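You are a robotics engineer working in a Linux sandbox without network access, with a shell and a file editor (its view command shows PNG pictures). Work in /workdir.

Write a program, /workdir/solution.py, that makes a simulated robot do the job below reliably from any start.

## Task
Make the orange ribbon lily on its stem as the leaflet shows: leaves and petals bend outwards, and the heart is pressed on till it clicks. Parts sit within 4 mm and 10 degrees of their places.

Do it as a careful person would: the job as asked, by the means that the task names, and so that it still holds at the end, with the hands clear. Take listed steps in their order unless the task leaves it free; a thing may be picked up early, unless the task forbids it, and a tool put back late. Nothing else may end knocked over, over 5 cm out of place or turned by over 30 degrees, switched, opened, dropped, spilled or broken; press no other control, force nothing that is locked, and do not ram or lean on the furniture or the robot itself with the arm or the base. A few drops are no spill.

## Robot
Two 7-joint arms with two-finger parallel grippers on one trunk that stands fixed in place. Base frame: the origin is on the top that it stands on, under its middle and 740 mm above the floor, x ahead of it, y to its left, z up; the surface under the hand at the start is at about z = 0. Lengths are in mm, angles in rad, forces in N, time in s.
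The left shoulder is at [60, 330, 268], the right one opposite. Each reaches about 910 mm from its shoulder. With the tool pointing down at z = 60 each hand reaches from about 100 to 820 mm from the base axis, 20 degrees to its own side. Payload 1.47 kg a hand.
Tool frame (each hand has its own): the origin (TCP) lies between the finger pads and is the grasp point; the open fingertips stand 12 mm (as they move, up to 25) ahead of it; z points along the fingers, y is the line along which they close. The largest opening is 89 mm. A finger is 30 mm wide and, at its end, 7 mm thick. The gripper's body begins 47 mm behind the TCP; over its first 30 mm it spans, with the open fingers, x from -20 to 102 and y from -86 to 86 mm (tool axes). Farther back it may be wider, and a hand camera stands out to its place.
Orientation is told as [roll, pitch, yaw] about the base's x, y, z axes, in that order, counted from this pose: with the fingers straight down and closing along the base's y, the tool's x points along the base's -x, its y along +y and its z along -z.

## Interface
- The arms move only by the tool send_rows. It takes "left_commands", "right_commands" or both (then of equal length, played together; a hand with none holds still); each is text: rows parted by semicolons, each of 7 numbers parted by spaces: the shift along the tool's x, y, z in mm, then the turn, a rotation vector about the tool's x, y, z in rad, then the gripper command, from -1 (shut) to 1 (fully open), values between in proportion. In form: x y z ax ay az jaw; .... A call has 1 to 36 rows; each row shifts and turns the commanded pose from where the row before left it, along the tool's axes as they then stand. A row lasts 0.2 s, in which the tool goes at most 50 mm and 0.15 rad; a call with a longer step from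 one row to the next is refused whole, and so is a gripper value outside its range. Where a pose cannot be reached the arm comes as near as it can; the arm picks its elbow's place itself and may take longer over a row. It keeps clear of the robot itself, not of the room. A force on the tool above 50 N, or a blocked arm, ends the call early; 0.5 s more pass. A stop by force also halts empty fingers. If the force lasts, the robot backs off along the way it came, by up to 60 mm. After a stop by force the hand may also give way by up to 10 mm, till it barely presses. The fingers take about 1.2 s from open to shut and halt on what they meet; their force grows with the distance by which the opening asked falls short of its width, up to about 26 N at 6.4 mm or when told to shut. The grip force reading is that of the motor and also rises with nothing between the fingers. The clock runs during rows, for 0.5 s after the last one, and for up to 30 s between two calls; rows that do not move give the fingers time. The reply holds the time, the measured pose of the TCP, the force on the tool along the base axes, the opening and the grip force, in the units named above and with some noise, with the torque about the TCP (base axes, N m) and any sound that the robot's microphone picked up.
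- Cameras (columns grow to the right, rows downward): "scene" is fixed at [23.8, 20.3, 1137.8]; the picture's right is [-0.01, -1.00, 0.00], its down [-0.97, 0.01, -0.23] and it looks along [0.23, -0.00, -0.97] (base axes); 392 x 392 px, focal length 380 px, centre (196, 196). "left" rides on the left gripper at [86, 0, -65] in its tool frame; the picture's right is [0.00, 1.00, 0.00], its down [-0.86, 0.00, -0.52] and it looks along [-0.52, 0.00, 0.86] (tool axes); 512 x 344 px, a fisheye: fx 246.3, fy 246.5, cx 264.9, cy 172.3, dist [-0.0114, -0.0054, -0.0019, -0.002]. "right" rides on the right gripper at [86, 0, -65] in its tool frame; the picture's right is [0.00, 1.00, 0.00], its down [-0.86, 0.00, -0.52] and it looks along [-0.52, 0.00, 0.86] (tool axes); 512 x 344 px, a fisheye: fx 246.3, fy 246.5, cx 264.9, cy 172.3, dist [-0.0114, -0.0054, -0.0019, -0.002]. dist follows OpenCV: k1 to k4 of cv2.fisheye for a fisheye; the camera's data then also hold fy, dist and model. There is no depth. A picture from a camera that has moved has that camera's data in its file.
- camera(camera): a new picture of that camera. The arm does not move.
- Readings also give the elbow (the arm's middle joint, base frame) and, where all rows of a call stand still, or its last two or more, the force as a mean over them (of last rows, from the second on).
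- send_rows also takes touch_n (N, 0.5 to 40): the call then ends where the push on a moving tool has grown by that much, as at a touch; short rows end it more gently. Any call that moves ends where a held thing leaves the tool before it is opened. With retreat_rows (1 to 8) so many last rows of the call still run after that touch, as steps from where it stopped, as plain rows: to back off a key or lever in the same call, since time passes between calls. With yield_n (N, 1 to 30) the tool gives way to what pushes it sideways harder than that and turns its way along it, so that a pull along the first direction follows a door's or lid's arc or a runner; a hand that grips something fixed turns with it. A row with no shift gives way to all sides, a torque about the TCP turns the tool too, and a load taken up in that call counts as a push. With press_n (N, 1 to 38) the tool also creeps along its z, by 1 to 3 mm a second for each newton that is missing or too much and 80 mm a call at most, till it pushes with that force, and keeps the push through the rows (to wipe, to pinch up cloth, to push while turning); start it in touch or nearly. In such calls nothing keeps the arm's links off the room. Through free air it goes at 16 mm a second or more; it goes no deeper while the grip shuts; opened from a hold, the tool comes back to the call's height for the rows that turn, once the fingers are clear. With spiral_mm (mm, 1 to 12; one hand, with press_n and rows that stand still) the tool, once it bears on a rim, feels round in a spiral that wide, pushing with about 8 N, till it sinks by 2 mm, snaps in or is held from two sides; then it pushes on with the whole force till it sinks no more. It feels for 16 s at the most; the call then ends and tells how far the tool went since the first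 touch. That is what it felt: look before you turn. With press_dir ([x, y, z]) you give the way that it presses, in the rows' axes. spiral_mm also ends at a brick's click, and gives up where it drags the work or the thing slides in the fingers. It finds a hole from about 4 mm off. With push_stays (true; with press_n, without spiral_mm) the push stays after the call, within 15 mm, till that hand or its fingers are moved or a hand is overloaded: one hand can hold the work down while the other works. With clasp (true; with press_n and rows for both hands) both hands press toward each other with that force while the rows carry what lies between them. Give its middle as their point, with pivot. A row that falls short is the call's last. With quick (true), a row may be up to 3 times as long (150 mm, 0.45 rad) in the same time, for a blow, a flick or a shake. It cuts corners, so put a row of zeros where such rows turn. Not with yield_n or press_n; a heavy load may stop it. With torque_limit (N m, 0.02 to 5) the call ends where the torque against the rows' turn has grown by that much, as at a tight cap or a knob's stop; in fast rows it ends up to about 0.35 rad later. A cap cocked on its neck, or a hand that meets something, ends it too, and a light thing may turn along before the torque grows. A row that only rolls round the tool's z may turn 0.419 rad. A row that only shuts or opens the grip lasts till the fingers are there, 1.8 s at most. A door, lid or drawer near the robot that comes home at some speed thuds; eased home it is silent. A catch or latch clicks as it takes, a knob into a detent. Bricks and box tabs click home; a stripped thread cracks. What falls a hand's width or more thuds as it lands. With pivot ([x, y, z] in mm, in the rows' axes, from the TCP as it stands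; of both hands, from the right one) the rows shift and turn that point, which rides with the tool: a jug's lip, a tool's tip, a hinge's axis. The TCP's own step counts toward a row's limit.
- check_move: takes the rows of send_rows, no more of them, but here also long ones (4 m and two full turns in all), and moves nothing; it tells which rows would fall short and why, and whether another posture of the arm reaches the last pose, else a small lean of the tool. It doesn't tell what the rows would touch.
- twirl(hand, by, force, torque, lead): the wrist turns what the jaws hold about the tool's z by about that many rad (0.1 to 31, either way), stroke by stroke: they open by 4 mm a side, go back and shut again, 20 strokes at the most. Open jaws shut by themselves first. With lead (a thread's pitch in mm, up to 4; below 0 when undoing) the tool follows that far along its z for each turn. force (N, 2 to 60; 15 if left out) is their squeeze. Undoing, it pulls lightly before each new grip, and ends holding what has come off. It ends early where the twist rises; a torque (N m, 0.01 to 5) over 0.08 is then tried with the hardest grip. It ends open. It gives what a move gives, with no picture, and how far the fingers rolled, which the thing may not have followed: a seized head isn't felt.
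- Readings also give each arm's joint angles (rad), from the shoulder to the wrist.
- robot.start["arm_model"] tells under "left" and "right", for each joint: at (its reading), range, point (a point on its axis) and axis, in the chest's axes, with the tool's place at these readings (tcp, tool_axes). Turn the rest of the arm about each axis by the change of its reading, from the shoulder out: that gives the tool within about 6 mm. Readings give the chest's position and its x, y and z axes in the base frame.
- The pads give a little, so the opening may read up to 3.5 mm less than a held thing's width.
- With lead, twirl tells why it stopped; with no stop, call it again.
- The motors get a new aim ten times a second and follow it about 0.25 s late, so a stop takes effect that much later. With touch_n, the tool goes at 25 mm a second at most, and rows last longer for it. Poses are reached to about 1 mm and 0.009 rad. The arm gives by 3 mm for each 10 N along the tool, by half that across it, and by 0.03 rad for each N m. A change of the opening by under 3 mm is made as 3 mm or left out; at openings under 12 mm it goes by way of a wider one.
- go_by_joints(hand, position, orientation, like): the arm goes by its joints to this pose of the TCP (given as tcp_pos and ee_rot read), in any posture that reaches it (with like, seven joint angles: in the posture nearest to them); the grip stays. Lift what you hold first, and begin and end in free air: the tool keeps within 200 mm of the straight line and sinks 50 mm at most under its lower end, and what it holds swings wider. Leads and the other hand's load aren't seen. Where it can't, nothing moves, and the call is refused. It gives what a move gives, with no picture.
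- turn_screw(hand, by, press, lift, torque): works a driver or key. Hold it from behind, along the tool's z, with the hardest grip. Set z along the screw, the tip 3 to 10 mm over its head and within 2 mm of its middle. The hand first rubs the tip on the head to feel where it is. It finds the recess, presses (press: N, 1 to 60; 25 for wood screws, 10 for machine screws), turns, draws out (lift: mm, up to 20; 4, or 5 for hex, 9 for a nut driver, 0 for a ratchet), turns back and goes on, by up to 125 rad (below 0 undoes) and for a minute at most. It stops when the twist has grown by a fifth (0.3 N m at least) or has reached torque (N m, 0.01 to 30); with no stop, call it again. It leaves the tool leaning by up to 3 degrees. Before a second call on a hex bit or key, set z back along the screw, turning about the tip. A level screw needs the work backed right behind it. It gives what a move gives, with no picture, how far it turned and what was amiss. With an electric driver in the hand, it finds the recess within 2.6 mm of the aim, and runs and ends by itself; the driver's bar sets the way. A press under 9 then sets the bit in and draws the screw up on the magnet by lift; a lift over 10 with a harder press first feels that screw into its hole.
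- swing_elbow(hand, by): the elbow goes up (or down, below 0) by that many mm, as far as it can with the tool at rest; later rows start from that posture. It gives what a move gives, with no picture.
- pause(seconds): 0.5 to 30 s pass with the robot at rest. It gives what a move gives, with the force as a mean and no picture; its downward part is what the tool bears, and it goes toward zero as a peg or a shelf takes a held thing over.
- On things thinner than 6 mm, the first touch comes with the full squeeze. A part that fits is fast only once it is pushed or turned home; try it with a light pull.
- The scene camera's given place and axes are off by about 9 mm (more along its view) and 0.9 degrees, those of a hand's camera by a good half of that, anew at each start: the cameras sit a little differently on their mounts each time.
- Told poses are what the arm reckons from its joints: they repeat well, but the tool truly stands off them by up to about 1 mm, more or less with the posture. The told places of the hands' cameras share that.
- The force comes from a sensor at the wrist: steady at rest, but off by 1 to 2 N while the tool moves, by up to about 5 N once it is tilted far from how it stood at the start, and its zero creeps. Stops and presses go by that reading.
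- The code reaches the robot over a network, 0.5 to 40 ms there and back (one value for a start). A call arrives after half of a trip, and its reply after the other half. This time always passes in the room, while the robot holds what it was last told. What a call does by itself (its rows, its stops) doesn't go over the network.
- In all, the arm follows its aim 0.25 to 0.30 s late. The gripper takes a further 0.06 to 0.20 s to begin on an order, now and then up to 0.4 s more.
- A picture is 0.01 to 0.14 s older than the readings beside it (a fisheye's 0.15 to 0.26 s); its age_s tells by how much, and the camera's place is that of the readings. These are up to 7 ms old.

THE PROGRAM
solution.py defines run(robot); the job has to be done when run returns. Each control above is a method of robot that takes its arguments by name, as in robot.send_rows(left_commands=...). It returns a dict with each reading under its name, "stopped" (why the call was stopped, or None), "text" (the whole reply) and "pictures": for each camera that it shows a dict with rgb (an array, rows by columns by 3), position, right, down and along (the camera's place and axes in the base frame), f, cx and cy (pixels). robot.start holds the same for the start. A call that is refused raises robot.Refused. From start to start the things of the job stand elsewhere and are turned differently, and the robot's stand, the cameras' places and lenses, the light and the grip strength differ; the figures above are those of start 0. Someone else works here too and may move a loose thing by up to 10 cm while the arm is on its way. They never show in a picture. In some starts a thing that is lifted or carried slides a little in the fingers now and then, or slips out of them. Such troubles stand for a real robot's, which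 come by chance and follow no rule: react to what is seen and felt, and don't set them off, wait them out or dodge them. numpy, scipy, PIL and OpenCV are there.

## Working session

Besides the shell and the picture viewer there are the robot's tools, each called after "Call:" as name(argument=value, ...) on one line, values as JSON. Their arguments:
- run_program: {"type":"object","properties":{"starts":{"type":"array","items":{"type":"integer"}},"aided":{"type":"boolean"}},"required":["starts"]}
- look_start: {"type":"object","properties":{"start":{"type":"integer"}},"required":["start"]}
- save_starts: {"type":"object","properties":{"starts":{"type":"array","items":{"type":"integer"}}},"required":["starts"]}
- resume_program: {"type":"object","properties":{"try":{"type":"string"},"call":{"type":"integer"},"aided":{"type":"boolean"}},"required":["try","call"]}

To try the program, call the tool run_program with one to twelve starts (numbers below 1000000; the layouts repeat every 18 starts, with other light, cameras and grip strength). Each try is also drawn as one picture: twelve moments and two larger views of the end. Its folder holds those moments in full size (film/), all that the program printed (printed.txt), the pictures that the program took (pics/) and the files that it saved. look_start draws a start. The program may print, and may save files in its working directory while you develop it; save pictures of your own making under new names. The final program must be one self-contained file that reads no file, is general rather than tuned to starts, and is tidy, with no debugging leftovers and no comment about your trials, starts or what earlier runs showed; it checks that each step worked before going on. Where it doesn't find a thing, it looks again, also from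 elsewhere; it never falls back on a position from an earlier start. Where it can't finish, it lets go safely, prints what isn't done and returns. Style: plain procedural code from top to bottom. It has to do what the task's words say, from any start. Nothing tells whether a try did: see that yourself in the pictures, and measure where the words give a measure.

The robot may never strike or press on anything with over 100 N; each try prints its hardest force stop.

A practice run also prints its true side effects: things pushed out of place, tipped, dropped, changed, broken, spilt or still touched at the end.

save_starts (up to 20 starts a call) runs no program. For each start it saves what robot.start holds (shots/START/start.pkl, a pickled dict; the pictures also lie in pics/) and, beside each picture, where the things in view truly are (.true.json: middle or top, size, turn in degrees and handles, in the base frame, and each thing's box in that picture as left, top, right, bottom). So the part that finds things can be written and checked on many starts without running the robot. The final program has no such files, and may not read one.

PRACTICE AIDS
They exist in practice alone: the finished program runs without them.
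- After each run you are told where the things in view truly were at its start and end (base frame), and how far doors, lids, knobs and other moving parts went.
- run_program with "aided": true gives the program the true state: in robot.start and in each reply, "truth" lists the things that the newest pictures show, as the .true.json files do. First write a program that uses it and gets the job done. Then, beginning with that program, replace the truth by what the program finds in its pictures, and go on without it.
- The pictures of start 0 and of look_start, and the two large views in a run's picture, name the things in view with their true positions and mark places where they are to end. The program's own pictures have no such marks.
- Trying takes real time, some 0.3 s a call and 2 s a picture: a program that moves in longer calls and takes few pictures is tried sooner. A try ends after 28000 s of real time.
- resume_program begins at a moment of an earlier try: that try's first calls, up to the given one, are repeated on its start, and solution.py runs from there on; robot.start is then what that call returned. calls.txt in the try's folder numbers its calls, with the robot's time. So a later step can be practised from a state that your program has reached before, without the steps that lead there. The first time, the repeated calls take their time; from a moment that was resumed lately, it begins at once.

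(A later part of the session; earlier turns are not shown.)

```bash
cd /workdir; cat src/j_plan.py
```

```text
# ---------------------------------------------------------------- grasps, and the room that they need

GRASPS = {}


@functools.lru_cache
def gripper_points(opening):
    """Points all over a gripper: close together on the fingers, wider apart farther back."""
    points = []
    for k, (low, high) in enumerate(gripper_boxes(opening)):
        counts = np.ceil((high - low) / (7 if k < 4 else 22)).astype(int) + 1
        grid = np.stack(np.meshgrid(*map(np.linspace, low, high, counts)), -1).reshape(-1, 3)
        points.append(grid[np.sum((grid == low) | (grid == high), 1) > (k < 12) - (k < 2)])
    return np.vstack(points)


def gripper_distance(points, opening):
    """How far the nearest of each row of points, given in the tool frame, is from the gripper."""
    x, y, z = np.moveaxis(points.astype(np.float32), -1, 0)
    nearest = np.full(x.shape[:-1], np.inf)
    for low, high in gripper_boxes(opening).astype(np.float32):
        beyond = [np.maximum(np.maximum(a - v, v - b), 0) for v, a, b in zip((x, y, z), low, high)]
        nearest = np.minimum(nearest, (beyond[0] ** 2 + beyond[1] ** 2 + beyond[2] ** 2).min(-1, initial=1e6))
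    return np.sqrt(nearest)


def points_of(things, centre):
    """Points on these things round a centre, thinned out with the distance from it."""
    points = np.vstack([np.zeros((0, 3))] + [apply(thing["T"], thing["shape"]["points"])
                                             for thing in things if "points" in thing["shape"]])
    distance = np.linalg.norm(points - centre, axis=1)
    points, size = points[distance < 300], np.select([distance < 45, distance < 80], [2, 4], 9)[distance < 300]
    return points[np.unique(np.column_stack([np.round(points / size[:, None]), size]), axis=0, return_index=True)[1]]


def clearance(tools, openings, things, least=0.5):
    """For many tool poses, the room between the gripper and the solids or things; it is exact only above least."""
    room = np.zeros(len(tools))
    if not len(tools):
        return room
    centre = tools[:, :3, 3].mean(0)
    span = np.linalg.norm(tools[:, :3, 3] - centre, axis=1).max()
    obstacles = points_of(things, centre)
    solids = [name for name in SOLIDS if name != "flower" and solid_distance(centre, [name]) < span + 320]
    for opening in np.unique(openings):
        chosen = np.flatnonzero(np.broadcast_to(openings, room.shape) == opening)
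        for rows in np.array_split(chosen, len(chosen) // 150 + 1):
            points = gripper_points(opening) @ tools[rows, :3, :3].transpose(0, 2, 1) + tools[rows, None, :3, 3]
            room[rows] = points[..., 2].min(1)
            points, rows = points[room[rows] > least], rows[room[rows] > least]
            room[rows] = solid_distance(points, solids).min(1)
            rows = rows[room[rows] > least]
            local = (obstacles - tools[rows, None, :3, 3]) @ tools[rows, :3, :3]
            room[rows] = np.minimum(room[rows], gripper_distance(local, opening))
    return room


def rated(kind, tips):
    """Make grasps of these poses of the fingertips in a part's frame: centred on what lies between the pads, and
    the cheaper the more of the part the pads touch."""
    x, y, z = np.moveaxis((SHAPES[kind]["points"] - tips[:, None, :3, 3]) @ tips[:, :3, :3], -1, 0)
    margin = np.minimum(15 - np.abs(x), np.minimum(-z, z + 38))
    low, high = np.where(margin > 0, y, 40).min(1), np.where(margin > 0, y, -40).max(1)
    touch = np.min([np.sum(ramp(margin, 0, 4) * np.exp(-np.abs(y - edge[:, None])), 1) for edge in (low, high)], 0)
    width = np.maximum(high - low, 0)
    opening = np.maximum(2 * np.round(width / 2) + 7, 13)
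    centre = np.column_stack([0 * width, (low + high) / 2, -fingertip(width)])
    local = np.stack([x, y, z], -1) - centre[:, None]
    free = touch > 0.25
    for size in np.unique(opening[free]):
        rows = free & (opening == size)
        free[rows] = gripper_distance(local[rows], size) > 2
    tools = lifted(tips, times(tips[:, :3, :3], centre))
    return [dict(tool=tools[k], width=width[k], opening=opening[k], cost=3 / touch[k] ** 0.8) for k in np.flatnonzero(free)]


def build_grasps():
    """The grasps with which parts can be put in: blades by their edges, rings by the rim, the heart by its bud."""
    for kind in PARTS:
        if kind in BLADES:
            points, turns = [blade_point(kind, along, 1.0) * (1, 0, 1) for along in (0.43, 0.56, 0.68)], (0, 180)
        else:
            points, turns = ([8.2 * Z], range(0, 360, 30)) if kind in RINGS else ([BALL_MIDDLE * Z], (0, 180))
        spots = ((0, 0, 8), (0, 0, 3), (7, 0, 6), (-7, 0, 6), (11, 0, 3), (-11, 0, 3))
        if kind not in GRASPS:
            GRASPS[kind] = rated(kind, np.array([
                pose(point) @ spin(Z, angle) @ spin(Y, lean) @ pose(spot)
                for point, angle, lean, spot in itertools.product(points, turns, range(0, 360, 12), spots)]))


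def makeshift_grasps(part):
    """Grasps from above across a lying blade or heart: on its foot, to pass it on, or anywhere else, to move it."""
    kind, T = part["kind"], part["T"]
    if kind in RINGS or T[2, 2] > 0.97:
        return []
    spine = [(pose(height * Z), Z) for height in (-5, -1, 3, 6)]
    for along in (0.3, 0.6, 0.9) * (kind in BLADES):
        here, onward = blade_point(kind, np.array([along, along + 0.05]), 0.0)
        spine.append((pose(here), onward - here))
    tips = []
    for place, way in spine:
        way = unit(T[:3, :3] @ way)
        for yaw, lean, tilt in itertools.product((0, 20, 160, 180, 200, 340), (-25, 0, 25), (-20, -10, 0, 10, 20)):
            tool = frame((T @ place)[:3, 3], -Z, way) @ spin(Z, yaw) @ spin(Y, lean) @ spin(X, tilt)
            reach = 12 * (place[2, 3] < 10) * (way @ tool[:3, 2])
            tips += [tool @ pose((reach + depth) * Z) for depth in (1, 2, 3, 4.5, 7)]
    return rated(kind, inverse(T) @ np.array(tips))


def column(grasps, name):
    return np.array([grasp[name] for grasp in grasps])


def cost_of(option):
    return option["cost"]


def lifted(poses, by):
    poses = poses.copy()
    poses[..., :3, 3] += by
    return poses


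def way_out(tools, distance=45):
    return lifted(tools, -distance * tools[..., :3, 2])


def cramp(room):
    """The cost of having little room."""
    return np.where(room > 0.7, 4 / (np.maximum(room, 0) + 0.5), np.inf)


def lean_cost(tools):
    return 1.5 * (1 + tools[..., 2, 2]) + 4 * np.maximum(0, tools[..., 2, 0])


def pose_key(hand, T):
    return hand, np.round(T[:3] * (4, 4, 4, 1 / 15)).astype(int).tobytes()


def arm_cost(hand, *tools):
    """The cost of the best postures for these tool poses."""
    total = 0
    for T in tools:
        key = pose_key(hand, T)
        if key not in STATE["arm costs"]:
            STATE["arm costs"][key] = min(good_postures(hand, T, alone=True)[1], default=np.inf)
        total += STATE["arm costs"][key]
        if total == np.inf:
            break
    return total


# ---------------------------------------------------------------- the places on the flower

def the(kind):
    return next(thing for thing in THINGS if thing["kind"] == kind)


def seats_for(kind):
    """The vacant places of a kind of part, as the leaflet shows them: on what each lies and where, how deep the part
    goes in, and from where it is best looked at before."""
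    if "leaf" in kind:
        angle, hover = (0, (10, 0, 29)) if kind == "long leaf" else (90, (14, 0, 27))
        distance, _, top = SOCKETS[angle]
        base, place, angles, depth = "pot", (distance, 0, top - SLOT_DEPTH), (angle, angle + 180), SLOT_DEPTH
    elif kind == "large ring":
        base, place, angles, depth, hover = "pot", SHOULDER * Z, range(0, 360, 60), PIN_TOP - SHOULDER, (0, 0, 45)
    elif kind == "small ring":
        base, place, angles, depth, hover = "pot", (SHOULDER + RING_HEIGHT) * Z, range(45, 360, 90), PIN_TOP - SHOULDER - RING_HEIGHT, (0, 0, 32)
    elif kind == "heart":
        base, place, angles, depth, hover = "small ring", (RING_HEIGHT + 2) * Z, range(0, 360, 15), 7.6, (0, 0, 32)
    else:
        base = "large ring" if kind == "wide petal" else "small ring"
        _, count, distance, _ = RINGS[base]
        place, angles, depth, hover = (distance, 0, RING_HEIGHT - SLOT_DEPTH), range(0, 360, 360 // count), SLOT_DEPTH, (4, 0, 24)
    feet = np.array([thing["T"][:3, 3] for thing in THINGS if thing["home"]])
    # The heart is let go short of its seat, where the fingers still have room between the petals.
    seats, short = [], 3.5 if kind == "heart" else 0
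    for angle in angles:
        local = spin(Z, angle) @ pose(place)
        T = the(base)["T"] @ local
        if np.linalg.norm(feet - T[:3, 3], axis=1).min() > 5:
            seats.append(dict(base=the(base), local=local, T=T, depth=depth, hover=T[:3, :3] @ hover, short=short))
    return seats


# ---------------------------------------------------------------- choosing how to take a part and where to put it

def whims(part, count):
    """Random costs, so that a part is tried in another way after each failure."""
    return STATE["chance"].random(count) * 2 * min(part["failures"], 3)


def pickings(part, grasps, holder=None):
    """Those grasps for which there is room where the part is now, with the cost of that added, the cheapest first."""
    others = neighbours(middle_of(part), part) + ([gripper_of(holder)] if holder else [])
    tools, openings = part["T"] @ column(grasps, "tool"), column(grasps, "opening")
    cost = column(grasps, "cost") + whims(part, len(grasps))
    cost += np.where(tools[:, 2, 2] < (0.6 if holder else -0.2), lean_cost(tools), np.inf)
    for poses, share in ((tools, 1), (way_out(tools), 0.2), (lifted(tools, 30 * Z), 0.2))[:2 if holder else 3]:
        rows = np.flatnonzero(np.isfinite(cost))
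        cost[rows] += share * cramp(clearance(poses[rows], openings[rows], others))
    return [dict(grasps[k], cost=cost[k]) for k in np.argsort(cost) if cost[k] < np.inf]


def placings(part, grasps):
    """The ways to bring a part to a seat with these grasps and let go there, with that cost added, the cheapest first."""
    seats, options = seats_for(part["kind"]), []
    for seat in seats * bool(grasps):
        others = neighbours(seat["T"][:3, 3], part)
        tools, openings = lifted(seat["T"] @ column(grasps, "tool"), seat["short"] * Z), column(grasps, "opening") - 3
        cost = column(grasps, "cost") + whims(part, 1) + np.where(tools[:, 2, 2] < 0.1, lean_cost(tools), np.inf)
        cost[np.argsort(cost)[2400 // max(len(seats), 4):]] = np.inf
        for poses, share in ((tools, 2), (lifted(tools, seat["depth"] * Z), 1), (way_out(tools), 0.2),
                             (lifted(tools, seat["hover"]), 0.5), (lifted(tools, seat["hover"] + 50 * Z), 0.2)):
            rows = np.flatnonzero(np.isfinite(cost))
            cost[rows] += share * cramp(clearance(poses[rows], openings[rows], others) - 0.7)
        options += [dict(grasps[k], cost=cost[k], seat=seat) for k in np.flatnonzero(np.isfinite(cost))]
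    return sorted(options, key=cost_of)


def handiest(options, hands, part=None):
    """The cheapest option once the arm's postures count too: at the option's seat, and at the part if it is given."""
    best = None
    for option in options[:400]:
        if best and option["cost"] + 1 > best["cost"]:
            break
        tools = [part["T"] @ option["tool"], way_out(part["T"] @ option["tool"])] if part else []
        if "seat" in option:
            tool = option["seat"]["T"] @ option["tool"]
            tools += [tool, shifted(tool, option["seat"]["hover"] + 60 * Z)]
        for hand in hands:
            cost = option["cost"] + arm_cost(hand, *tools) / 2
            if cost < (best["cost"] if best else np.inf):
                best = dict(option, cost=cost, hand=hand)
    return best


def room_between(first, seconds):
    """The room between a gripper at one grasp of a part, and the other gripper at each of these grasps."""
    points = apply(first["tool"], gripper_points(first["opening"]))
    tools, openings = column(seconds, "tool"), column(seconds, "opening")
    local = (points - tools[:, None, :3, 3]) @ tools[:, :3, :3]
    room = np.zeros(len(seconds))
    for opening in np.unique(openings):
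        room[openings == opening] = gripper_distance(local[openings == opening], opening)
    return room


def plan_pick(part, hands):
    """How to take a loose part: so that it can go straight to its seat, be passed to the other hand, or at least be
    laid down where there is more room."""
    proper = pickings(part, GRASPS[part["kind"]])
    direct = handiest(placings(part, proper), hands, part)
    if direct and direct["cost"] < 12:
        return direct
    makeshift = makeshift_grasps(part)
    firsts = sorted(proper[:60] + (pickings(part, makeshift)[:200] if makeshift else []), key=cost_of)
    seconds = list({id(option["tool"]): option for option in placings(part, GRASPS[part["kind"]])[::-1]}.values())
    seconds = sorted(seconds, key=cost_of)[:120]
    options = []
    for first in firsts * bool(seconds):
        if not options or first["cost"] + seconds[0]["cost"] < min(column(options, "cost")) + 3:
            onward = column(seconds, "cost") + 2 * cramp(room_between(first, seconds) - 0.7)
            options.append(dict(first, cost=first["cost"] + 3 + min(onward.min(), 25)))
    indirect = handiest(sorted(options, key=cost_of), hands, part)
    return min(filter(None, (direct, indirect)), key=cost_of, default=None)


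def grasp_now(hand):
    opening = max(2 * round(float(reading(hand, "opening")) / 2) + 7, 13)
    return dict(tool=inverse(STATE[hand]["load"][1]), opening=opening, cost=0.0)


def plan_meeting(hand):
    """A pose in free air in which the other hand can take the held part over, or else at least look at it."""
    part, grip = STATE[hand]["load"]
    grasps = GRASPS[part["kind"]]
    costs = 2 * cramp(room_between(grasp_now(hand), grasps) - 0.7)
    free = [dict(grasp, cost=grasp["cost"] + cost) for grasp, cost in zip(grasps, costs) if cost < np.inf]
    second = handiest(placings(part, free), [other(hand)])
    relative = {hand: pose(), other(hand): grip @ second["tool"]} if second else {hand: pose()}
    spots = np.array(list(itertools.product((200, 280, 360, 440), range(-240, 241, 60), (150, 220, 300, 380))))
    spots = spots[solid_distance(spots) > 125]
    turns = np.array([pose(R=R) for R in Rotation.random(1500, random_state=0).as_matrix()])
    cost = sum(lean_cost(turns @ T) + 2 * side(which) * (turns @ T)[:, 1, 2] * (1 + ((turns @ T)[:, 1, 2] * side(which) > 0))
               + 3 * np.maximum(0, (turns @ T)[:, 2, 2] + 0.3) + np.maximum(0, -(turns @ T)[:, 0, 2]) for which, T in relative.items())
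    cost = cost[:, None] + spots[:, 2] / 150 + np.abs(spots[:, 1]) / 150 + whims(part, len(spots))
    options = []
    for k, j in zip(*np.unravel_index(np.argsort(cost, None)[:400], cost.shape)):
        tools = {which: pose(spots[j]) @ turns[k] @ T for which, T in relative.items()}
        if len(options) > 2 and cost[k, j] + 2 > min(option[0] for option in options):
            break
        total = cost[k, j] + sum(arm_cost(which, T, way_out(T)) / 2 for which, T in tools.items())
        if total < np.inf and clearance(np.array([*tools.values()]), 89, neighbours(spots[j], part), 30).min() > 30:
            options.append((total, tools[hand]))
    return [T for _, T in sorted(options, key=lambda option: option[0])]
```

```bash
cd /workdir; cat src/k_route.py
```

```text
# ---------------------------------------------------------------- ways through the room

LEVERS = np.array([600, 600, 400, 450, 250, 250, 110])


def length_of(postures):
    """About how far the arm sweeps along a row of postures."""
    return np.linalg.norm(np.diff(postures, axis=0) * LEVERS, axis=1).sum()


def gripper_of(hand):
    """A gripper as a thing that stands in the way and in the view."""
    opening = round(float(reading(hand, "opening")))
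    shape = mesh([box(low - 0.7, high + 0.7) for low, high in gripper_boxes(opening)])
    return dict(kind="gripper", shape=dict(shape, points=gripper_points(opening)), T=tool_now(hand))


def in_the_way(hand):
    load = STATE[hand]["load"] or [None]
    return [thing for thing in THINGS if thing is not load[0]] + [gripper_of(other(hand))]


def room_at(hand, tools):
    """For these tool poses, the room round the gripper and its load."""
    things = in_the_way(hand)
    room = np.concatenate([clearance(tools[k:k + 4], round(float(reading(hand, "opening"))), things, -99)
                           for k in range(0, len(tools), 4)])
    if STATE[hand]["load"]:
        part, grip = STATE[hand]["load"]
        for k, T in enumerate(tools):
            points = apply(T @ grip, part["shape"]["points"][::3])
            nearest = cKDTree(points_of(things, points.mean(0))).query(points)[0].min()
            room[k] = min(room[k], nearest, solid_distance(points, [name for name in SOLIDS if name != "flower"]).min())
    return room


def line_posture(hand, start, joints, end):
    """The posture in which a straight move ends, or None if the arm can't make it or would come too near to things."""
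    distance, angle = gap(start, end)
    rotation = turn_vector(start[:3, :3].T @ end[:3, :3])
    way = np.array([pose(start[:3, 3] + share * (end - start)[:3, 3], start[:3, :3] @ turn(share * rotation))
                    for share in np.linspace(0, 1, int(distance / 20 + angle / 8) + 3)])
    track = [joints]
    for T in way[1:]:
        choices = postures(hand, T)
        if not len(choices):
            return None
        track.append(choices[np.linalg.norm(choices - track[-1], axis=1).argmin()])
        if np.abs(track[-1] - track[-2]).max() > 0.5:
            return None
    room, own = arm_room(hand, np.array(track), GRIPPER)
    if room.min() < min(10, room[0] - 2) or own.min() < min(-10, own[0] - 2):
        return None
    room = room_at(hand, way)
    return track[-1] if room.min() > min(15, 0.7 * room[0] - 0.5, 0.7 * room[-1] - 0.5) else None


def lead(hand, T, joints, obstacles):
    """A straight way from a pose near to things out into free air: its end, and the posture there."""
    best = arm_room(hand, joints[None], obstacles=obstacles)[0][0], T, joints
    for length, way in itertools.product((30, 60, 100), (Z, -T[:3, 2], unit(Z - T[:3, 2]))):
        if best[0] > 18:
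            break
        end = shifted(T, length * way)
        posture = line_posture(hand, T, joints, end)
        if posture is not None:
            room = arm_room(hand, posture[None], obstacles=obstacles)[0][0]
            best = (room, end, posture) if room > best[0] + 3 else best
    return best[1:]


def find_way(hand, start, end, obstacles, shunned):
    """Postures between which the joints can run straight from one posture to another, or None. Two trees of such
    runs grow from both ends till they meet; the shortest of a few ways is taken."""
    def room_in(joints):
        room, own = arm_room(hand, joints, obstacles=obstacles)
        over_top = -box_distance(tool_poses(hand, joints)[:, :3, 3], (30, -680, -100), (900, 680, 620))
        bends = 200 * joint_slack(hand, joints), 100 * joints[:, 3] - 40, 100 * joints[:, 1] + 120
        return np.min([room, own - 10, over_top, *bends], 0)

    ends = np.array([start, end])
    cramped = room_in(ends) - 2

    def run_on(a, b):
        way = np.linspace(a, b, int(length_of([a, b]) / 22) + 2)
        needed = np.minimum(22, (cramped + 50 * np.linalg.norm(way[:, None] - ends, axis=2)).min(1))
        free = room_in(way) > needed
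        for joints in shunned:
            free &= np.linalg.norm(way - joints, axis=1) > 0.25
        return (b, True) if free.all() else (way[max(free.argmin() - 3, 0)], False)

    def grow(tree, target):
        branch = min(tree, key=lambda branch: length_of([branch[-1], target]))
        reached, arrived = run_on(branch[-1], target)
        tree.append(branch + [reached])
        return arrived

    def shortened(stations):
        for _ in range(4):
            stations = [joints for a, b in zip(stations, stations[1:]) for joints in (a, (a + b) / 2)] + stations[-1:]
            way = [stations[-1]]
            while len(stations) > 1:
                last = len(stations) - 2
                stations = stations[:1 + next(k for k in range(last + 1) if k == last or run_on(way[-1], stations[k])[1])]
                way.append(stations[-1])
            stations = way
        return stations

    if run_on(start, end)[1]:
        return [start, end]
    ways, trees = [], ([[start]], [[end]])
    for attempt in range(300):
        spread = min(0.25 + len(trees[0]) / 60, 1.0)
        grow(trees[attempt % 2], start + (end - start) * STATE["chance"].random() + STATE["chance"].normal(0, spread, 7))
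        if grow(trees[1 - attempt % 2], trees[attempt % 2][-1][-1]):
            ways.append(shortened(trees[0][-1] + trees[1][-1][-2::-1]))
            trees = [[start]], [[end]]
        if len(ways) > 2 or ways and attempt > 100:
            break
    return min(ways, key=length_of, default=None)


def swing_on(hand, start, end, T=None):
    """Run the joints straight to a posture, in legs in which the tool stays near its straight line; return None, or
    else the posture that wasn't reached."""
    tools = tool_poses(hand, np.linspace(start, end, 9))
    track, span = tools[:, :3, 3], np.abs(end - start).max()
    astray = np.linalg.norm(track - np.linspace(track[0], track[-1], 9), axis=1).max()
    if astray < 120 and track[:, 2].min() > min(track[0, 2], track[-1, 2]) - 30:
        if swing(hand, tools[-1] if T is None else T, end):
            return None if np.abs(joints_now(hand) - end).max() < 0.4 else end
        if gap(aim(hand), tools[0])[0] > 15:
            swing(hand, tools[0], start)
            return end
        if span < 0.4 or np.abs(joints_now(hand) - start).max() > 0.3:
            return end
    middle = (start + end) / 2
    failed = swing_on(hand, start, middle)
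    return swing_on(hand, middle, end, T) if failed is None else failed


def travel(hand, T, joints):
    """Go out into free air, over by the joints and in again to a pose, in a given posture."""
    things = [thing for thing in in_the_way(hand)[:-1] if "beads" in thing["shape"]]
    obstacles = cKDTree(np.vstack([(0, 0, -1000), *(apply(thing["T"], thing["shape"]["points"][::3]) for thing in things)]))
    entry, posture = lead(hand, T, joints, obstacles)
    shunned = []
    for _ in range(3):
        start = lead(hand, aim(hand), joints_now(hand), obstacles)[0]
        if gap(start, aim(hand))[0] > 1:
            move(hand, start, step=25)
        way = find_way(hand, joints_now(hand), posture, obstacles, shunned)
        if way is None:
            if DEBUG: note('   no path', hand, joints_now(hand), posture, arm_room(hand, np.array([joints_now(hand), posture]), obstacles=obstacles))
            return False
        for k in range(1, len(way)):
            failed = swing_on(hand, way[k - 1], way[k], entry if k == len(way) - 1 else None)
            if failed is not None:
                shunned.append(failed)
                break
        else:
            return move(hand, T, step=25)
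    return False


def go(hand, T, onward=()):
    """Go to a pose in free air, and tell whether that worked and the onward poses are in reach from there."""
    choices, costs = good_postures(hand, onward[-1] if len(onward) else T)
    distance, angle = gap(aim(hand), T)
    posture = line_posture(hand, aim(hand), joints_now(hand), T) if distance < 200 and angle < 45 else None
    if posture is not None and np.any((np.abs(choices - posture).max(1) < 0.5) & (costs < min(costs, default=0) + 1.5)):
        if reachable(hand, T, *onward) and move(hand, T):
            return True
    tried, there = [], good_postures(hand, T)[0]
    for joints in choices[np.argsort(costs + 0.25 * np.linalg.norm(choices - joints_now(hand), axis=1))]:
        if len(there) and len(tried) < 3 and all(np.abs(joints - earlier).max() > 0.6 for earlier in tried):
            posture = there[np.linalg.norm(there - joints, axis=1).argmin()]
            if np.abs(posture - joints).max() < 0.9:
                tried.append(joints)
                if travel(hand, T, posture) and (not len(onward) or reachable(hand, *onward)):
                    return True
    for tool in (T, *onward):
        STATE["arm costs"][pose_key(hand, tool)] = arm_cost(hand, tool) + 3
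    return False


def park(hand):
    T = resting_pose(hand)
    return gap(aim(hand), T)[0] < 5 or travel(hand, T, STATE[hand]["resting"]) or go(hand, T)


def look_at(hand, points, distance, elevations, earlier=(), handy=None):
    """Take a picture of these points from a free side, unlike the earlier views; None if the hand gets to none."""
    target = points.mean(0)
    sights = np.array([apply(spin(Z, azimuth) @ spin(Y, -elevation), X)
                       for azimuth in range(0, 360, 15) for elevation in elevations])
    things = in_the_way(hand)
    cover = triangles_of([(thing["shape"], thing["T"]) for thing in things if thing["kind"] not in RACK_SLOTS])
    cost = np.array([np.mean(crossings(target + distance * sight, points + 4 * sight, cover), 1) @ (2, 6) for sight in sights])
    for view in earlier:
        sine = np.linalg.norm(np.cross(sights, unit(view["camera"][:3, 3] - target)), axis=1)
        cost += 8 * np.maximum(0, 0.8 - sine) / len(earlier) ** 0.5
    rolls = np.array([spin(Z, roll) @ inverse(mount(hand)) for roll in range(0, 360, 30)])
    tools = np.concatenate([frame(target + distance * sight, -sight, np.cross(sight, Z)) @ rolls for sight in sights])
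    handy = aim(hand) if handy is None else handy
    turning = np.arccos(np.clip((np.einsum("nij,ij->n", tools[:, :3, :3], handy[:3, :3]) - 1) / 2, -1, 1))
    cost = np.repeat(cost, len(rolls)) + 0.7 * turning + 0.5 * lean_cost(tools)
    order = np.argsort(cost)[:400]
    order = order[clearance(tools[order], round(float(reading(hand, "opening"))), things, 20) > 20]
    options = []
    for k in order:
        if len(options) > 3 and cost[k] > sorted(options)[1][0] - 0.5:
            break
        posture_costs = good_postures(hand, tools[k])[1]
        if len(posture_costs):
            options.append((cost[k] + posture_costs[0], k))
    for _, k in sorted(options)[:6]:
        if go(hand, tools[k]):
            return look(hand)
    return None
```

```bash
cd /workdir; cat src/m_hands.py
```

```text
# ---------------------------------------------------------------- taking parts

def force(hand):
    return reading(hand, "mean force" if f"{hand}_mean force" in STATE["reply"] else "force")


def refit(part, views, reach=0):
    """Measure a part anew, or find it within reach of where it was; tell whether the pictures show it."""
    kind, centre = part["kind"], sample_points(part).mean(0)
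    standing = neighbours(centre, part)
    best = best_fit([thing_at(kind, part["T"])], views, (8, 5, 3, 2, 1.5), FREE, standing)
    if kind in RINGS:
        best = best_fit([best_ring(best, views, standing)], views, (2, 1.5), FREE, standing)
    if best["support"] < 0.8:
        rivals = [identify(views, centre, [kind], standing)]
        for pivot, spread in itertools.product((centre, apply(part["T"], TAB * Z)), np.linspace(0.05, 0.35, 20)):
            shift, rotation = STATE["chance"].normal(0, 1, (2, 3))
            rivals.append(thing_at(kind, pose(pivot + 1.5 * shift, turn(spread * rotation)) @ pose(-pivot) @ part["T"]))
        best_fit(rivals, views, (10, 7, 5, 3), FREE, standing)
        rivals = sorted(rivals, key=lambda thing: -thing["merit"])[:4]
        best = best_fit([best, *rivals], views, (5, 3, 2, 1.5), FREE, standing)
    if best["support"] < 0.6 and reach:
        known = [thing for thing in THINGS if thing is not part]
        rivals = find_parts(views, [kind], known, np.maximum(centre - reach, (-50, -900, 0)), centre + reach)
        best = max([best, *rivals], key=lambda thing: thing["merit"])
    if DEBUG: note('   refit', part['kind'], round(best['support'], 2), np.array(gap(best['T'], part['T'])), middle_of(best)); shot('refit', views, [best], standing)
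    if best["support"] > 0.6:
        part["T"] = best["T"]
    return best["support"] > 0.6


def look_round(hand, points, distance, elevations, count, handy=None):
    """Pictures of these points from several sides."""
    views = []
    set_opening(hand, FULL_OPENING)
    for _ in range(count):
        view = look_at(hand, points, distance, elevations, views, handy)
        views += [view] if view else []
    return views


def follow_racks(views, point):
    """Measure anew the racks near a point, and move the parts in their slots along."""
    for rack in [the(name) for name in racks_known() if solid_distance(point, [name]) < 50]:
        found = best_fit([dict(rack)], views, (14, 10, 7, 5, 3, 2, 1.5), FLAT, neighbours(point, rack))
        if DEBUG: note('   rack', round(found['support'], 2), (found['T'] - rack['T'])[:3, 3])
        if found["support"] > 0.5:
            change = shifted(found["T"], (rack["T"] - found["T"])[2, 3] * Z) @ inverse(rack["T"])
            for thing in [thing for thing in THINGS if thing is rack or solid_distance(thing["T"][:3, 3], [rack["kind"]]) < -1]:
                thing["T"] = change @ thing["T"]
            mark_solids()
        STATE["stale"] |= found["support"] < 0.3


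def examine(hand, part, handy):
    """Look at a loose part closely, and level the hand's frame on what the part rests on."""
    views = look_round(hand, sample_points(part), 175, (45, 60, 75), 3, handy)
    if len(views) < 2:
        return False
    follow_racks(views, middle_of(part))
    if STATE["stale"] or not refit(part, views, 130):
        STATE["stale"] = True
        return False
    part["T"], above = grounded(part)
    STATE[hand]["shift"] = STATE[hand]["shift"] - above * Z
    if DEBUG: note('   above', round(above, 2))
    return True


def still_there(hand, thing, limit):
    """Check with one more picture that a thing is within a limit of where it was."""
    check, view = dict(thing), dict(look(hand), slack=0.01)
    standing = [near for near in neighbours(middle_of(thing), thing) if not near["home"] or thing["kind"] != "flower"]
    seen = fit([check], [view], (5, 4, 3, 2), [(1, 1, 1, 2, 2, 2)], standing)
    if DEBUG: note('   still there', thing['kind'], round(support(seen), 2), seen.sum((0, 1)), (check['T'] - thing['T'])[:3, 3])
    return seen[..., 1].sum() < 60 or support(seen) > 0.4 and gap(check["T"], thing["T"])[0] < limit


def grip(plan, part):
    """Shut the fingers on a part as planned; tell whether they hold something."""
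    hand, tool = plan["hand"], part["T"] @ plan["tool"]
    if not go(hand, way_out(tool), (tool,)):
        return False
    set_opening(hand, plan["opening"])
    rest = force(hand)
    if not still_there(hand, part, 3) or not move(hand, way_out(tool, 4), step=10, touch_n=5):
        move(hand, way_out(tool))
        return False
    for back in (2.5, 1.5, 0.5, 0):
        step = np.round((way_out(tool, back) - tool_now(hand))[:3, 3])
        move(hand, shifted(aim(hand), step))
        if np.linalg.norm(force(hand) - rest) > 1.5:
            if DEBUG: note('   touched', back, force(hand) - rest)
            move(hand, shifted(aim(hand), -np.round(aim(hand)[:3, 2])))
            break
    if DEBUG: note('   at grasp', (tool_now(hand) - tool)[:3, 3], force(hand) - rest, reading(hand, 'opening'), plan['opening'])
    STATE[hand]["opening"] = 0.0
    move(hand, still=7)
    if DEBUG: note('   gripped', force(hand) - rest, reading(hand, 'opening'), round(plan['width'], 1), reading(hand, 'gripper_force'))
    if reading(hand, "opening") < 0.5:
        set_opening(hand, plan["opening"])
        move(hand, way_out(tool))
        return False
    held = inverse(plan["tool"])
    if part["kind"] in BLADES and 1.5 < reading(hand, "opening") < 5:
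        # The jaws have turned the flat foot square to themselves.
        foot, face = apply(held, TAB * Z), held[:3, 0] * np.sign(held[1, 0])
        held = pose(foot * (1, 0, 1), turn(unit(np.cross(face, Y)) * np.arccos(face[1]))) @ pose(-foot) @ held
    STATE[hand]["load"] = part, held
    return True


def let_go(hand):
    """Open the fingers a little and draw them back."""
    wider = 3.3 if STATE[hand]["load"][0]["kind"] == "heart" else 4.5
    STATE[hand]["load"] = None
    set_opening(hand, max(reading(hand, "opening") + wider, 12.5))
    move(hand, way_out(aim(hand), 12), way_out(aim(hand)), step=12)


def pick_up(part):
    """Look at a loose part and lift it; return the plan that was followed, or None."""
    plan = plan_pick(part, HANDS)
    hand = plan["hand"] if plan else HANDS[int(middle_of(part)[1] < 0)]
    park(other(hand))
    if not examine(hand, part, part["T"] @ plan["tool"] if plan else None):
        return None
    plan = plan_pick(part, [hand])
    if DEBUG: note('   plan', plan and (plan['hand'], 'seat' in plan, round(plan['cost'], 1), round(plan['width'], 1), (part['T'] @ plan['tool'])[:3, 2]))
    if not plan:
        slide_clear(hand, part)
        return None
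    way_up = part["T"][:3, 2] if in_slot(part) else Z
    if not grip(plan, part):
        return None
    move(hand, shifted(aim(hand), 35 * way_up), step=10)
    return plan if STATE[hand]["load"] else None


def slide_clear(hand, part):
    """Slide a part that is too hemmed in for the fingers into the open, under the shut fingertips."""
    points, others = apply(part["T"], part["shape"]["points"]), neighbours(middle_of(part), part)
    centre = sample_points(part).mean(0)
    near = points[np.linalg.norm((points - centre)[:, :2], axis=1) < 9 + RINGS.get(part["kind"], [0])[0] / 2]
    ways = np.array([apply(spin(Z, angle), X) for angle in range(0, 360, 15)])
    shifts = ways[:, None] * np.array([4, 10, 20, 40])[:, None]
    moved = points[::4] + shifts[:, :, None]
    obstacles = cKDTree(np.vstack([points_of(others, centre), [(0, 0, -1000)]]))
    room = np.minimum(obstacles.query(moved)[0], solid_distance(moved, set(SOLIDS) - {"table", "flower"})).min(2)
    top = np.r_[centre[:2], near[:, 2].max()]
    tools = np.array([pose(top, turn(Z * yaw) @ turn(Y * lean) @ turn(X * tilt) @ DOWN) @ pose(-fingertip(0) * Z)
                      for yaw in np.radians(range(0, 360, 30)) for lean in (-0.3, 0, 0.3) for tilt in (-0.3, 0, 0.3)])
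    for way in ways[np.argsort(-np.minimum(room, 40).sum(1))[:5]]:
        cost = lean_cost(tools) * 8 + whims(part, len(tools))
        for shift in (-6 * Z, 20 * way - 6 * Z, 40 * way - 6 * Z, 40 * Z):
            cost += cramp(clearance(lifted(tools, shift), 0, others))
        options = [dict(tool=tools[k], cost=cost[k]) for k in np.argsort(cost) if cost[k] < np.inf]
        plan = handiest(options, [hand], dict(T=pose()))
        if plan and go(hand, shifted(plan["tool"], 40 * Z), (plan["tool"],)):
            set_opening(hand, 0)
            move(hand, shifted(plan["tool"], 2 * Z), step=15)
            down = (-Z @ plan["tool"][:3, :3]).tolist()
            move(hand, still=4, press_n=3, press_dir=down)
            if DEBUG: note('   sliding', way, tool_now(hand)[:3, 3] - plan['tool'][:3, 3], force(hand))
            move(hand, shifted(tool_now(hand), 40 * way), step=4, press_n=3, press_dir=down)
            move(hand, shifted(tool_now(hand), 40 * Z), step=15)
            part["T"] = shifted(part["T"], 40 * way)
            return


def lay_down(hand):
    """Put the held part down on a free spot of the top, if there is a way to one."""
    part, grip = STATE[hand]["load"]
    spots = level_grid(0, 20).reshape(-1, 3)
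    spots = spots[box_distance(spots * (1, side(hand), 1), (140, -100, -1), (560, 560, 1)) < 0]
    room = np.minimum(solid_distance(spots + Z, set(SOLIDS) - {"table"}),
                      cKDTree([middle_of(thing) for thing in THINGS if thing is not part]).query(spots)[0] - 35)
    options = []
    for k in np.argsort(STATE["chance"].random(len(spots)) * 10 - np.minimum(room, 90))[:12]:
        for yaw, lean in itertools.product(range(0, 360, 45), (-30, 0, 30)):
            tool = spin(Z, yaw) @ spin(Y, lean) @ pose(R=DOWN)
            points = apply(tool @ grip, part["shape"]["points"])
            height = 2 - min(points[:, 2].min(), apply(tool, gripper_points(30))[:, 2].min())
            tool = shifted(tool, spots[k] - points.mean(0) * (1, 1, 0) + height * Z)
            options.append(dict(tool=tool, cost=(points[:, 2].mean() + height) / 5 - min(room[k], 90) / 20))
    cramps = cramp(clearance(column(options, "tool"), 40, in_the_way(hand)))
    options = sorted((dict(option, cost=option["cost"] + cost) for option, cost in zip(options, cramps)), key=cost_of)
    for _ in range(8):
        plan = handiest(options, [hand], dict(T=pose()))
        options = [option for option in options if plan and gap(option["tool"], plan["tool"])[0] > 40]
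        if plan and go(hand, shifted(plan["tool"], 40 * Z), (plan["tool"],)):
            move(hand, plan["tool"], step=10, touch_n=4)
            if DEBUG: note('   laid down', middle_of(part))
            STATE[hand]["load"] = None
            set_opening(hand, max(reading(hand, "opening") + 12, 25))
            move(hand, way_out(aim(hand), 60), step=15)
            return


def hand_over(hand):
    """Let the other hand look at the held part and take it so that it can be put in; tell whether it did."""
    part, taker = STATE[hand]["load"][0], other(hand)
    if not any(go(hand, T) for T in plan_meeting(hand)[:3]) or not STATE[hand]["load"]:
        return False
    views = look_round(taker, sample_points(part), 175, (0, 20, 40, 60), 3)
    if len(views) < 2 or not refit(part, views):
        return False
    STATE[hand]["load"] = part, inverse(tool_now(hand)) @ part["T"]
    plan = handiest(placings(part, pickings(part, GRASPS[part["kind"]], hand)), [taker], part)
    if DEBUG: note('   take over', reading(hand, 'opening'), plan and (round(plan['cost'], 1), round(plan['width'], 1), (part['T'] @ plan['tool'])[:3, 2]))
    if not plan or not grip(plan, part):
        return False
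    let_go(hand)
    return True


# ---------------------------------------------------------------- putting parts in

# Where to feel for a hole, one after the other: x and y in mm, and the turn in degrees.
FEELS = ((0, 0, 0), (0.7, 0, 0), (-0.7, 0, 0), (0, 0.7, 0), (0, -0.7, 0),
         (0.8, 0.8, 2), (-0.8, -0.8, 2), (0.8, -0.8, -2), (-0.8, 0.8, -2))


def move_flower(change):
    for thing in THINGS:
        if thing["home"]:
            thing["T"] = change @ thing["T"]
    mark_solids()


def follow_flower(hand):
    """Find the flower again after it has been moved."""
    pot = find_pot(look_round(hand, np.array([the("pot")["T"][:3, 3] + 50 * Z]), 330, (55, 70), 4))
    if DEBUG: note('   follow', pot and (round(pot['support'], 2), (pot['T'] - the('pot')['T'])[:3, 3], gap(pot['T'], the('pot')['T'])[1]))
    if pot:
        move_flower(pot["T"] @ inverse(the("pot")["T"]))
    STATE["stale"] = not pot


def measure(part, seat, views, reaches, give):
    """Measure a part and its seat in the same pictures; tell for each how well they show it."""
    base = seat["base"]
    found = [dict(part), dict(base, focus=seat["local"][:3, 3] + seat["depth"] * Z)]
    standing = neighbours(seat["T"][:3, 3], part, base)
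    seen = fit(found, views, reaches, [give, (0.2, 0.2, 1, 2, 2, 2) if base["kind"] == "pot" else (1, 1, 2, 2, 2, 2)], standing)
    if DEBUG: note('   measure', round(support(seen[0]), 2), round(support(seen[1]), 2), seen[..., 1].ravel().round(), 'part', (found[0]['T'] - part['T'])[:3, 3], round(gap(found[0]['T'], part['T'])[1], 1), 'seat', (found[1]['T'] @ seat['local'] - seat['T'])[:3, 3], round(gap(found[1]['T'], base['T'])[1], 1)); shot('measure', views, found, standing, part['T'][:3, 3])
    if support(seen[1]) > 0.42:
        change = found[1]["T"] @ inverse(base["T"])
        move_flower(change if base["kind"] == "pot" else pose((found[1]["T"] - base["T"])[:3, 3]))
        base["T"] = found[1]["T"]
        seat["T"] = base["T"] @ seat["local"]
    if support(seen[0]) > 0.45:
        part["T"] = found[0]["T"]
    return support(seen[0]), support(seen[1])


def watch(hand, seat):
    """Let both cameras measure how the held part stands to its seat; tell whether that worked."""
    part = STATE[hand]["load"][0]
    points = np.array([part["T"][:3, 3], apply(part["T"], 12 * Z), seat["T"][:3, 3] + seat["depth"] * Z])
    views = [dict(view, slack=1.0) for view in look_round(other(hand), points, 200, (20, 35, 50, 65), 2)] + [look(hand)]
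    part_shown, seat_shown = measure(part, seat, views, (10, 7, 5, 3, 2, 1.5, 1.5), (15, 15, 15, 5, 5, 5))
    if part_shown < 0.62 and refit(part, views):
        part_shown, seat_shown = measure(part, seat, views, (3, 2, 1.5), (15, 15, 15, 5, 5, 5))
    STATE[hand]["load"] = part, inverse(tool_now(hand)) @ part["T"]
    return part_shown > 0.55 and seat_shown > 0.42 and len(views) > 2


def has_room(hand, seat):
    """Tell whether the held part, as it now sits in the fingers, can go straight into its seat; the other arm makes way."""
    part, grip = STATE[hand]["load"]
    tool = seat["T"] @ inverse(grip)
    distance, angle = gap(part["T"], shifted(seat["T"], seat["hover"]))
    options = [option for option in placings(part, [grasp_now(hand)]) if gap(option["seat"]["T"], seat["T"])[1] < 1]
    if DEBUG and not (options and distance < 20 and angle < 20): note('   no room with this grip', len(options), distance, angle)
    if not options or distance > 20 or angle > 20 or not reachable(hand, tool):
        return False
    balls, radii = arm_balls(hand, joints_now(hand)[None])
    swept = balls + np.array([(0, 0, 0), (tool - aim(hand))[:3, 3], (way_out(tool) - aim(hand))[:3, 3]])[:, None]
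    return ball_gaps(swept, radii, *arm_balls(other(hand), joints_now(other(hand))[None])).min() > 20 or park(other(hand))


def trim(hand, point, goal, upright):
    """Bring a point of the tool frame right over a goal. The arm steps by whole millimetres, so tilts do the rest."""
    tilts = np.radians(list(itertools.product((0, -0.5, 0.5), repeat=3)))
    for _ in range(6):
        tool = tool_now(hand)
        error = goal - apply(tool, point)
        if np.linalg.norm(error[:2]) < 0.22:
            break
        rest = error - np.cross(tilts, tool[:3, :3] @ point)
        steps = np.round(rest)
        askew = np.degrees(np.linalg.norm(tilts + turn_vector(tool[:3, :3] @ upright.T), axis=1))
        k = np.argmin(np.linalg.norm((rest - steps)[:, :2], axis=1) + 0.04 * askew ** 2 + 0.02 * np.count_nonzero(tilts, 1))
        move(hand, pose(aim(hand)[:3, 3] + steps[k] * (1, 1, 0), turn(tilts[k]) @ aim(hand)[:3, :3]))


def insert(hand, seat):
    """Lower the held part into its seat by feel; tell whether it went all the way."""
    part, grip = STATE[hand]["load"]
    if not move(hand, shifted(seat["T"] @ inverse(grip), (seat["depth"] + 3) * Z), step=10):
        return False
    rest, floor = force(hand), seat["short"] + 0.5 if seat["short"] else -2.5
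    for x, y, yaw in FEELS:
        goal = seat["T"] @ pose((x, y, (part["T"] - seat["T"])[2, 3])) @ spin(Z, yaw)
        if yaw:
            move(hand, goal @ inverse(grip))
        trim(hand, grip[:3, 3], goal[:3, 3], (goal @ inverse(grip))[:3, :3])
        if DEBUG: trace = []
        for _ in range(60):
            height, push = (part["T"] - seat["T"])[2, 3], force(hand) - rest
            if DEBUG: trace.append(np.r_[apply(inverse(seat['T']), part['T'][:3, 3]), push @ seat['T'][:3, :3]])
            if push[2] > 2.5 or height < floor or not STATE[hand]["load"]:
                break
            aside = np.linalg.norm(push[:2]) > 1.5
            move(hand, shifted(aim(hand), np.round(unit(push * (1, 1, 0))) if aside else -Z))
        if DEBUG: note('   feel', x, y, yaw, len(trace), '|'.join(' '.join(f'{v:.1f}' for v in t) for k, t in enumerate(trace) if k == 0 or np.abs(t[3:]).max() > 0.7 or k == len(trace) - 1))
        if height < seat["short"] + 2.2 or not STATE[hand]["load"]:
            break
        move(hand, shifted(aim(hand), 2 * Z))
    return height < seat["short"] + 2.2 and bool(STATE[hand]["load"])


def sits(part, seat, hand):
    """Check with both cameras that a part that has been let go sits in its seat."""
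    views = [dict(look(which), slack=1.0) for which in (other(hand), hand)]
    for enough in (0.6, 0.45):
        part["T"] = seat["T"].copy()
        shown = measure(part, seat, views, (6, 4, 3, 2, 1.5), (4, 4, 4, 1, 1, 2))[0]
        distance, angle = gap(part["T"], seat["T"])
        if DEBUG: note('   sits', shown > enough, apply(inverse(seat['T']), part['T'][:3, 3]), np.degrees(turn_vector(seat['T'][:3, :3].T @ part['T'][:3, :3])))
        if shown > enough and distance < 2.5 and angle < 9:
            return True
        if enough > 0.5:
            park(hand)
            views = look_round(other(hand), sample_points(part), 200, (20, 35, 50, 65), 3)
    return False


def put_in(hand, seat):
    """Carry the held part over its seat, put it in and let go; tell whether it came to letting go."""
    part, grip = STATE[hand]["load"]
    tool = seat["T"] @ inverse(grip)
    hover = shifted(tool, seat["hover"])
    if not go(hand, shifted(hover, 60 * Z), (hover, tool)) or not STATE[hand]["load"]:
        return False
    if not (still_there(hand, whole_flower(), 6) and move(hand, hover, step=20, touch_n=5) and STATE[hand]["load"]
            and watch(hand, seat) and has_room(hand, seat) and insert(hand, seat)):
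        move(hand, shifted(aim(hand), (hover[2, 3] + 60 - aim(hand)[2, 3]) * Z), step=10, touch_n=6)
        follow_flower(other(hand))
        return False
    let_go(hand)
    part["home"] = sits(part, seat, hand)
    return True


def press_home(heart):
    """Press the heart on with the shut fingertips; tell whether it clicked."""
    top = the("small ring")["T"][:3, 3] + (RING_HEIGHT + 2 + BALL_MIDDLE + BALL_RADIUS) * Z
    tools = np.array([pose(top + fingertip(0) * Z) @ spin(Z, yaw) @ pose(R=DOWN) for yaw in range(0, 360, 15)])
    cost = cramp(clearance(lifted(tools, -4 * Z), 0, neighbours(top, heart))) + whims(heart, len(tools))
    plan = handiest([dict(tool=tools[k], cost=cost[k]) for k in np.argsort(cost)], HANDS, dict(T=pose()))
    if not plan:
        return False
    hand, tool = plan["hand"], plan["tool"]
    park(other(hand))
    if not go(hand, shifted(tool, 60 * Z), (tool,)):
        return False
    set_opening(hand, 0)
    clicked = False
    if still_there(hand, whole_flower(), 4) and move(hand, shifted(tool, 5 * Z), step=10, touch_n=5):
        rest = force(hand)
        for _ in range(35):
            move(hand, shifted(aim(hand), np.round((tool - tool_now(hand))[:3, 3]) * (1, 1, 0) - Z))
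            clicked = "snap" in STATE["reply"]["text"] or "click" in STATE["reply"]["text"]
            if DEBUG: note('   press', (tool_now(hand) - tool)[:3, 3], force(hand) - rest, clicked)
            if clicked or (force(hand) - rest)[2] > 35 or (tool_now(hand) - tool)[2, 3] < -7:
                break
    move(hand, shifted(tool, 60 * Z), step=10)
    if not clicked:
        heart["failures"] += 1
        follow_flower(hand)
    return clicked


def install(part):
    """One attempt to get a part from where it is into a seat."""
    plan = pick_up(part)
    if not plan:
        return
    hand = plan["hand"]
    ready = "seat" in plan and abs(reading(hand, "opening") - plan["width"]) < 4
    for _ in range(5):
        if not STATE[hand]["load"] or STATE["stale"]:
            break
        placing = handiest(placings(part, [grasp_now(hand)]), [hand]) if ready else None
        if DEBUG: note('   holding', hand, reading(hand, 'opening'), placing and round(placing['cost'], 1))
        if placing:
            park(other(hand))
            if put_in(hand, placing["seat"]):
                return
            part["failures"] += 1
        else:
            passed = hand_over(hand)
            hand, ready = other(hand) if passed else hand, True
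            part["failures"] += not passed


# ---------------------------------------------------------------- the job

def missing(things):
    kinds = list(PARTS)
    for thing in things:
        if thing["kind"] in kinds:
            kinds.remove(thing["kind"])
    return kinds


def take_stock():
    """Look the whole top over again, and find the loose parts anew."""
    if DEBUG: note('STOCK')
    for hand in HANDS:
        set_opening(hand, FULL_OPENING)
    views = survey(320, 1)
    pot = find_pot(views)
    if pot:
        move_flower(pot["T"] @ inverse(the("pot")["T"]))
    THINGS[:] = [thing for thing in THINGS if thing["home"]] + find_racks(views)
    mark_solids()
    for part in find_parts(views, missing(THINGS), THINGS, (0, -850, 0), (800, 850, 230)):
        THINGS.append(dict(part, T=grounded(part)[0]))
    STATE["stale"] = False


def run(robot):
    begin(robot)
    build_shapes()
    build_grasps()
    get_bearings()
    work()


def work():
    for _ in range(60):
        to_do = missing([thing for thing in THINGS if thing["home"]])
        if DEBUG: progress(to_do)
        if not to_do:
            if press_home(the("heart")):
                break
            continue
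        loose = [thing for thing in THINGS if thing["kind"] == to_do[0] and not thing["home"]]
        holders = [hand for hand in HANDS if STATE[hand]["load"]]
        if holders:
            park(other(holders[0]))
            lay_down(holders[0])
        elif not loose or STATE["stale"]:
            take_stock()
        else:
            part = min(loose, key=lambda thing: thing["failures"] + 0.5 * in_slot(thing))
            if DEBUG: note('PART', part['kind'], middle_of(part), 'slot' if in_slot(part) else '', part['failures'])
            install(part)
            part["failures"] += 1
    for hand in HANDS:
        park(hand)
```

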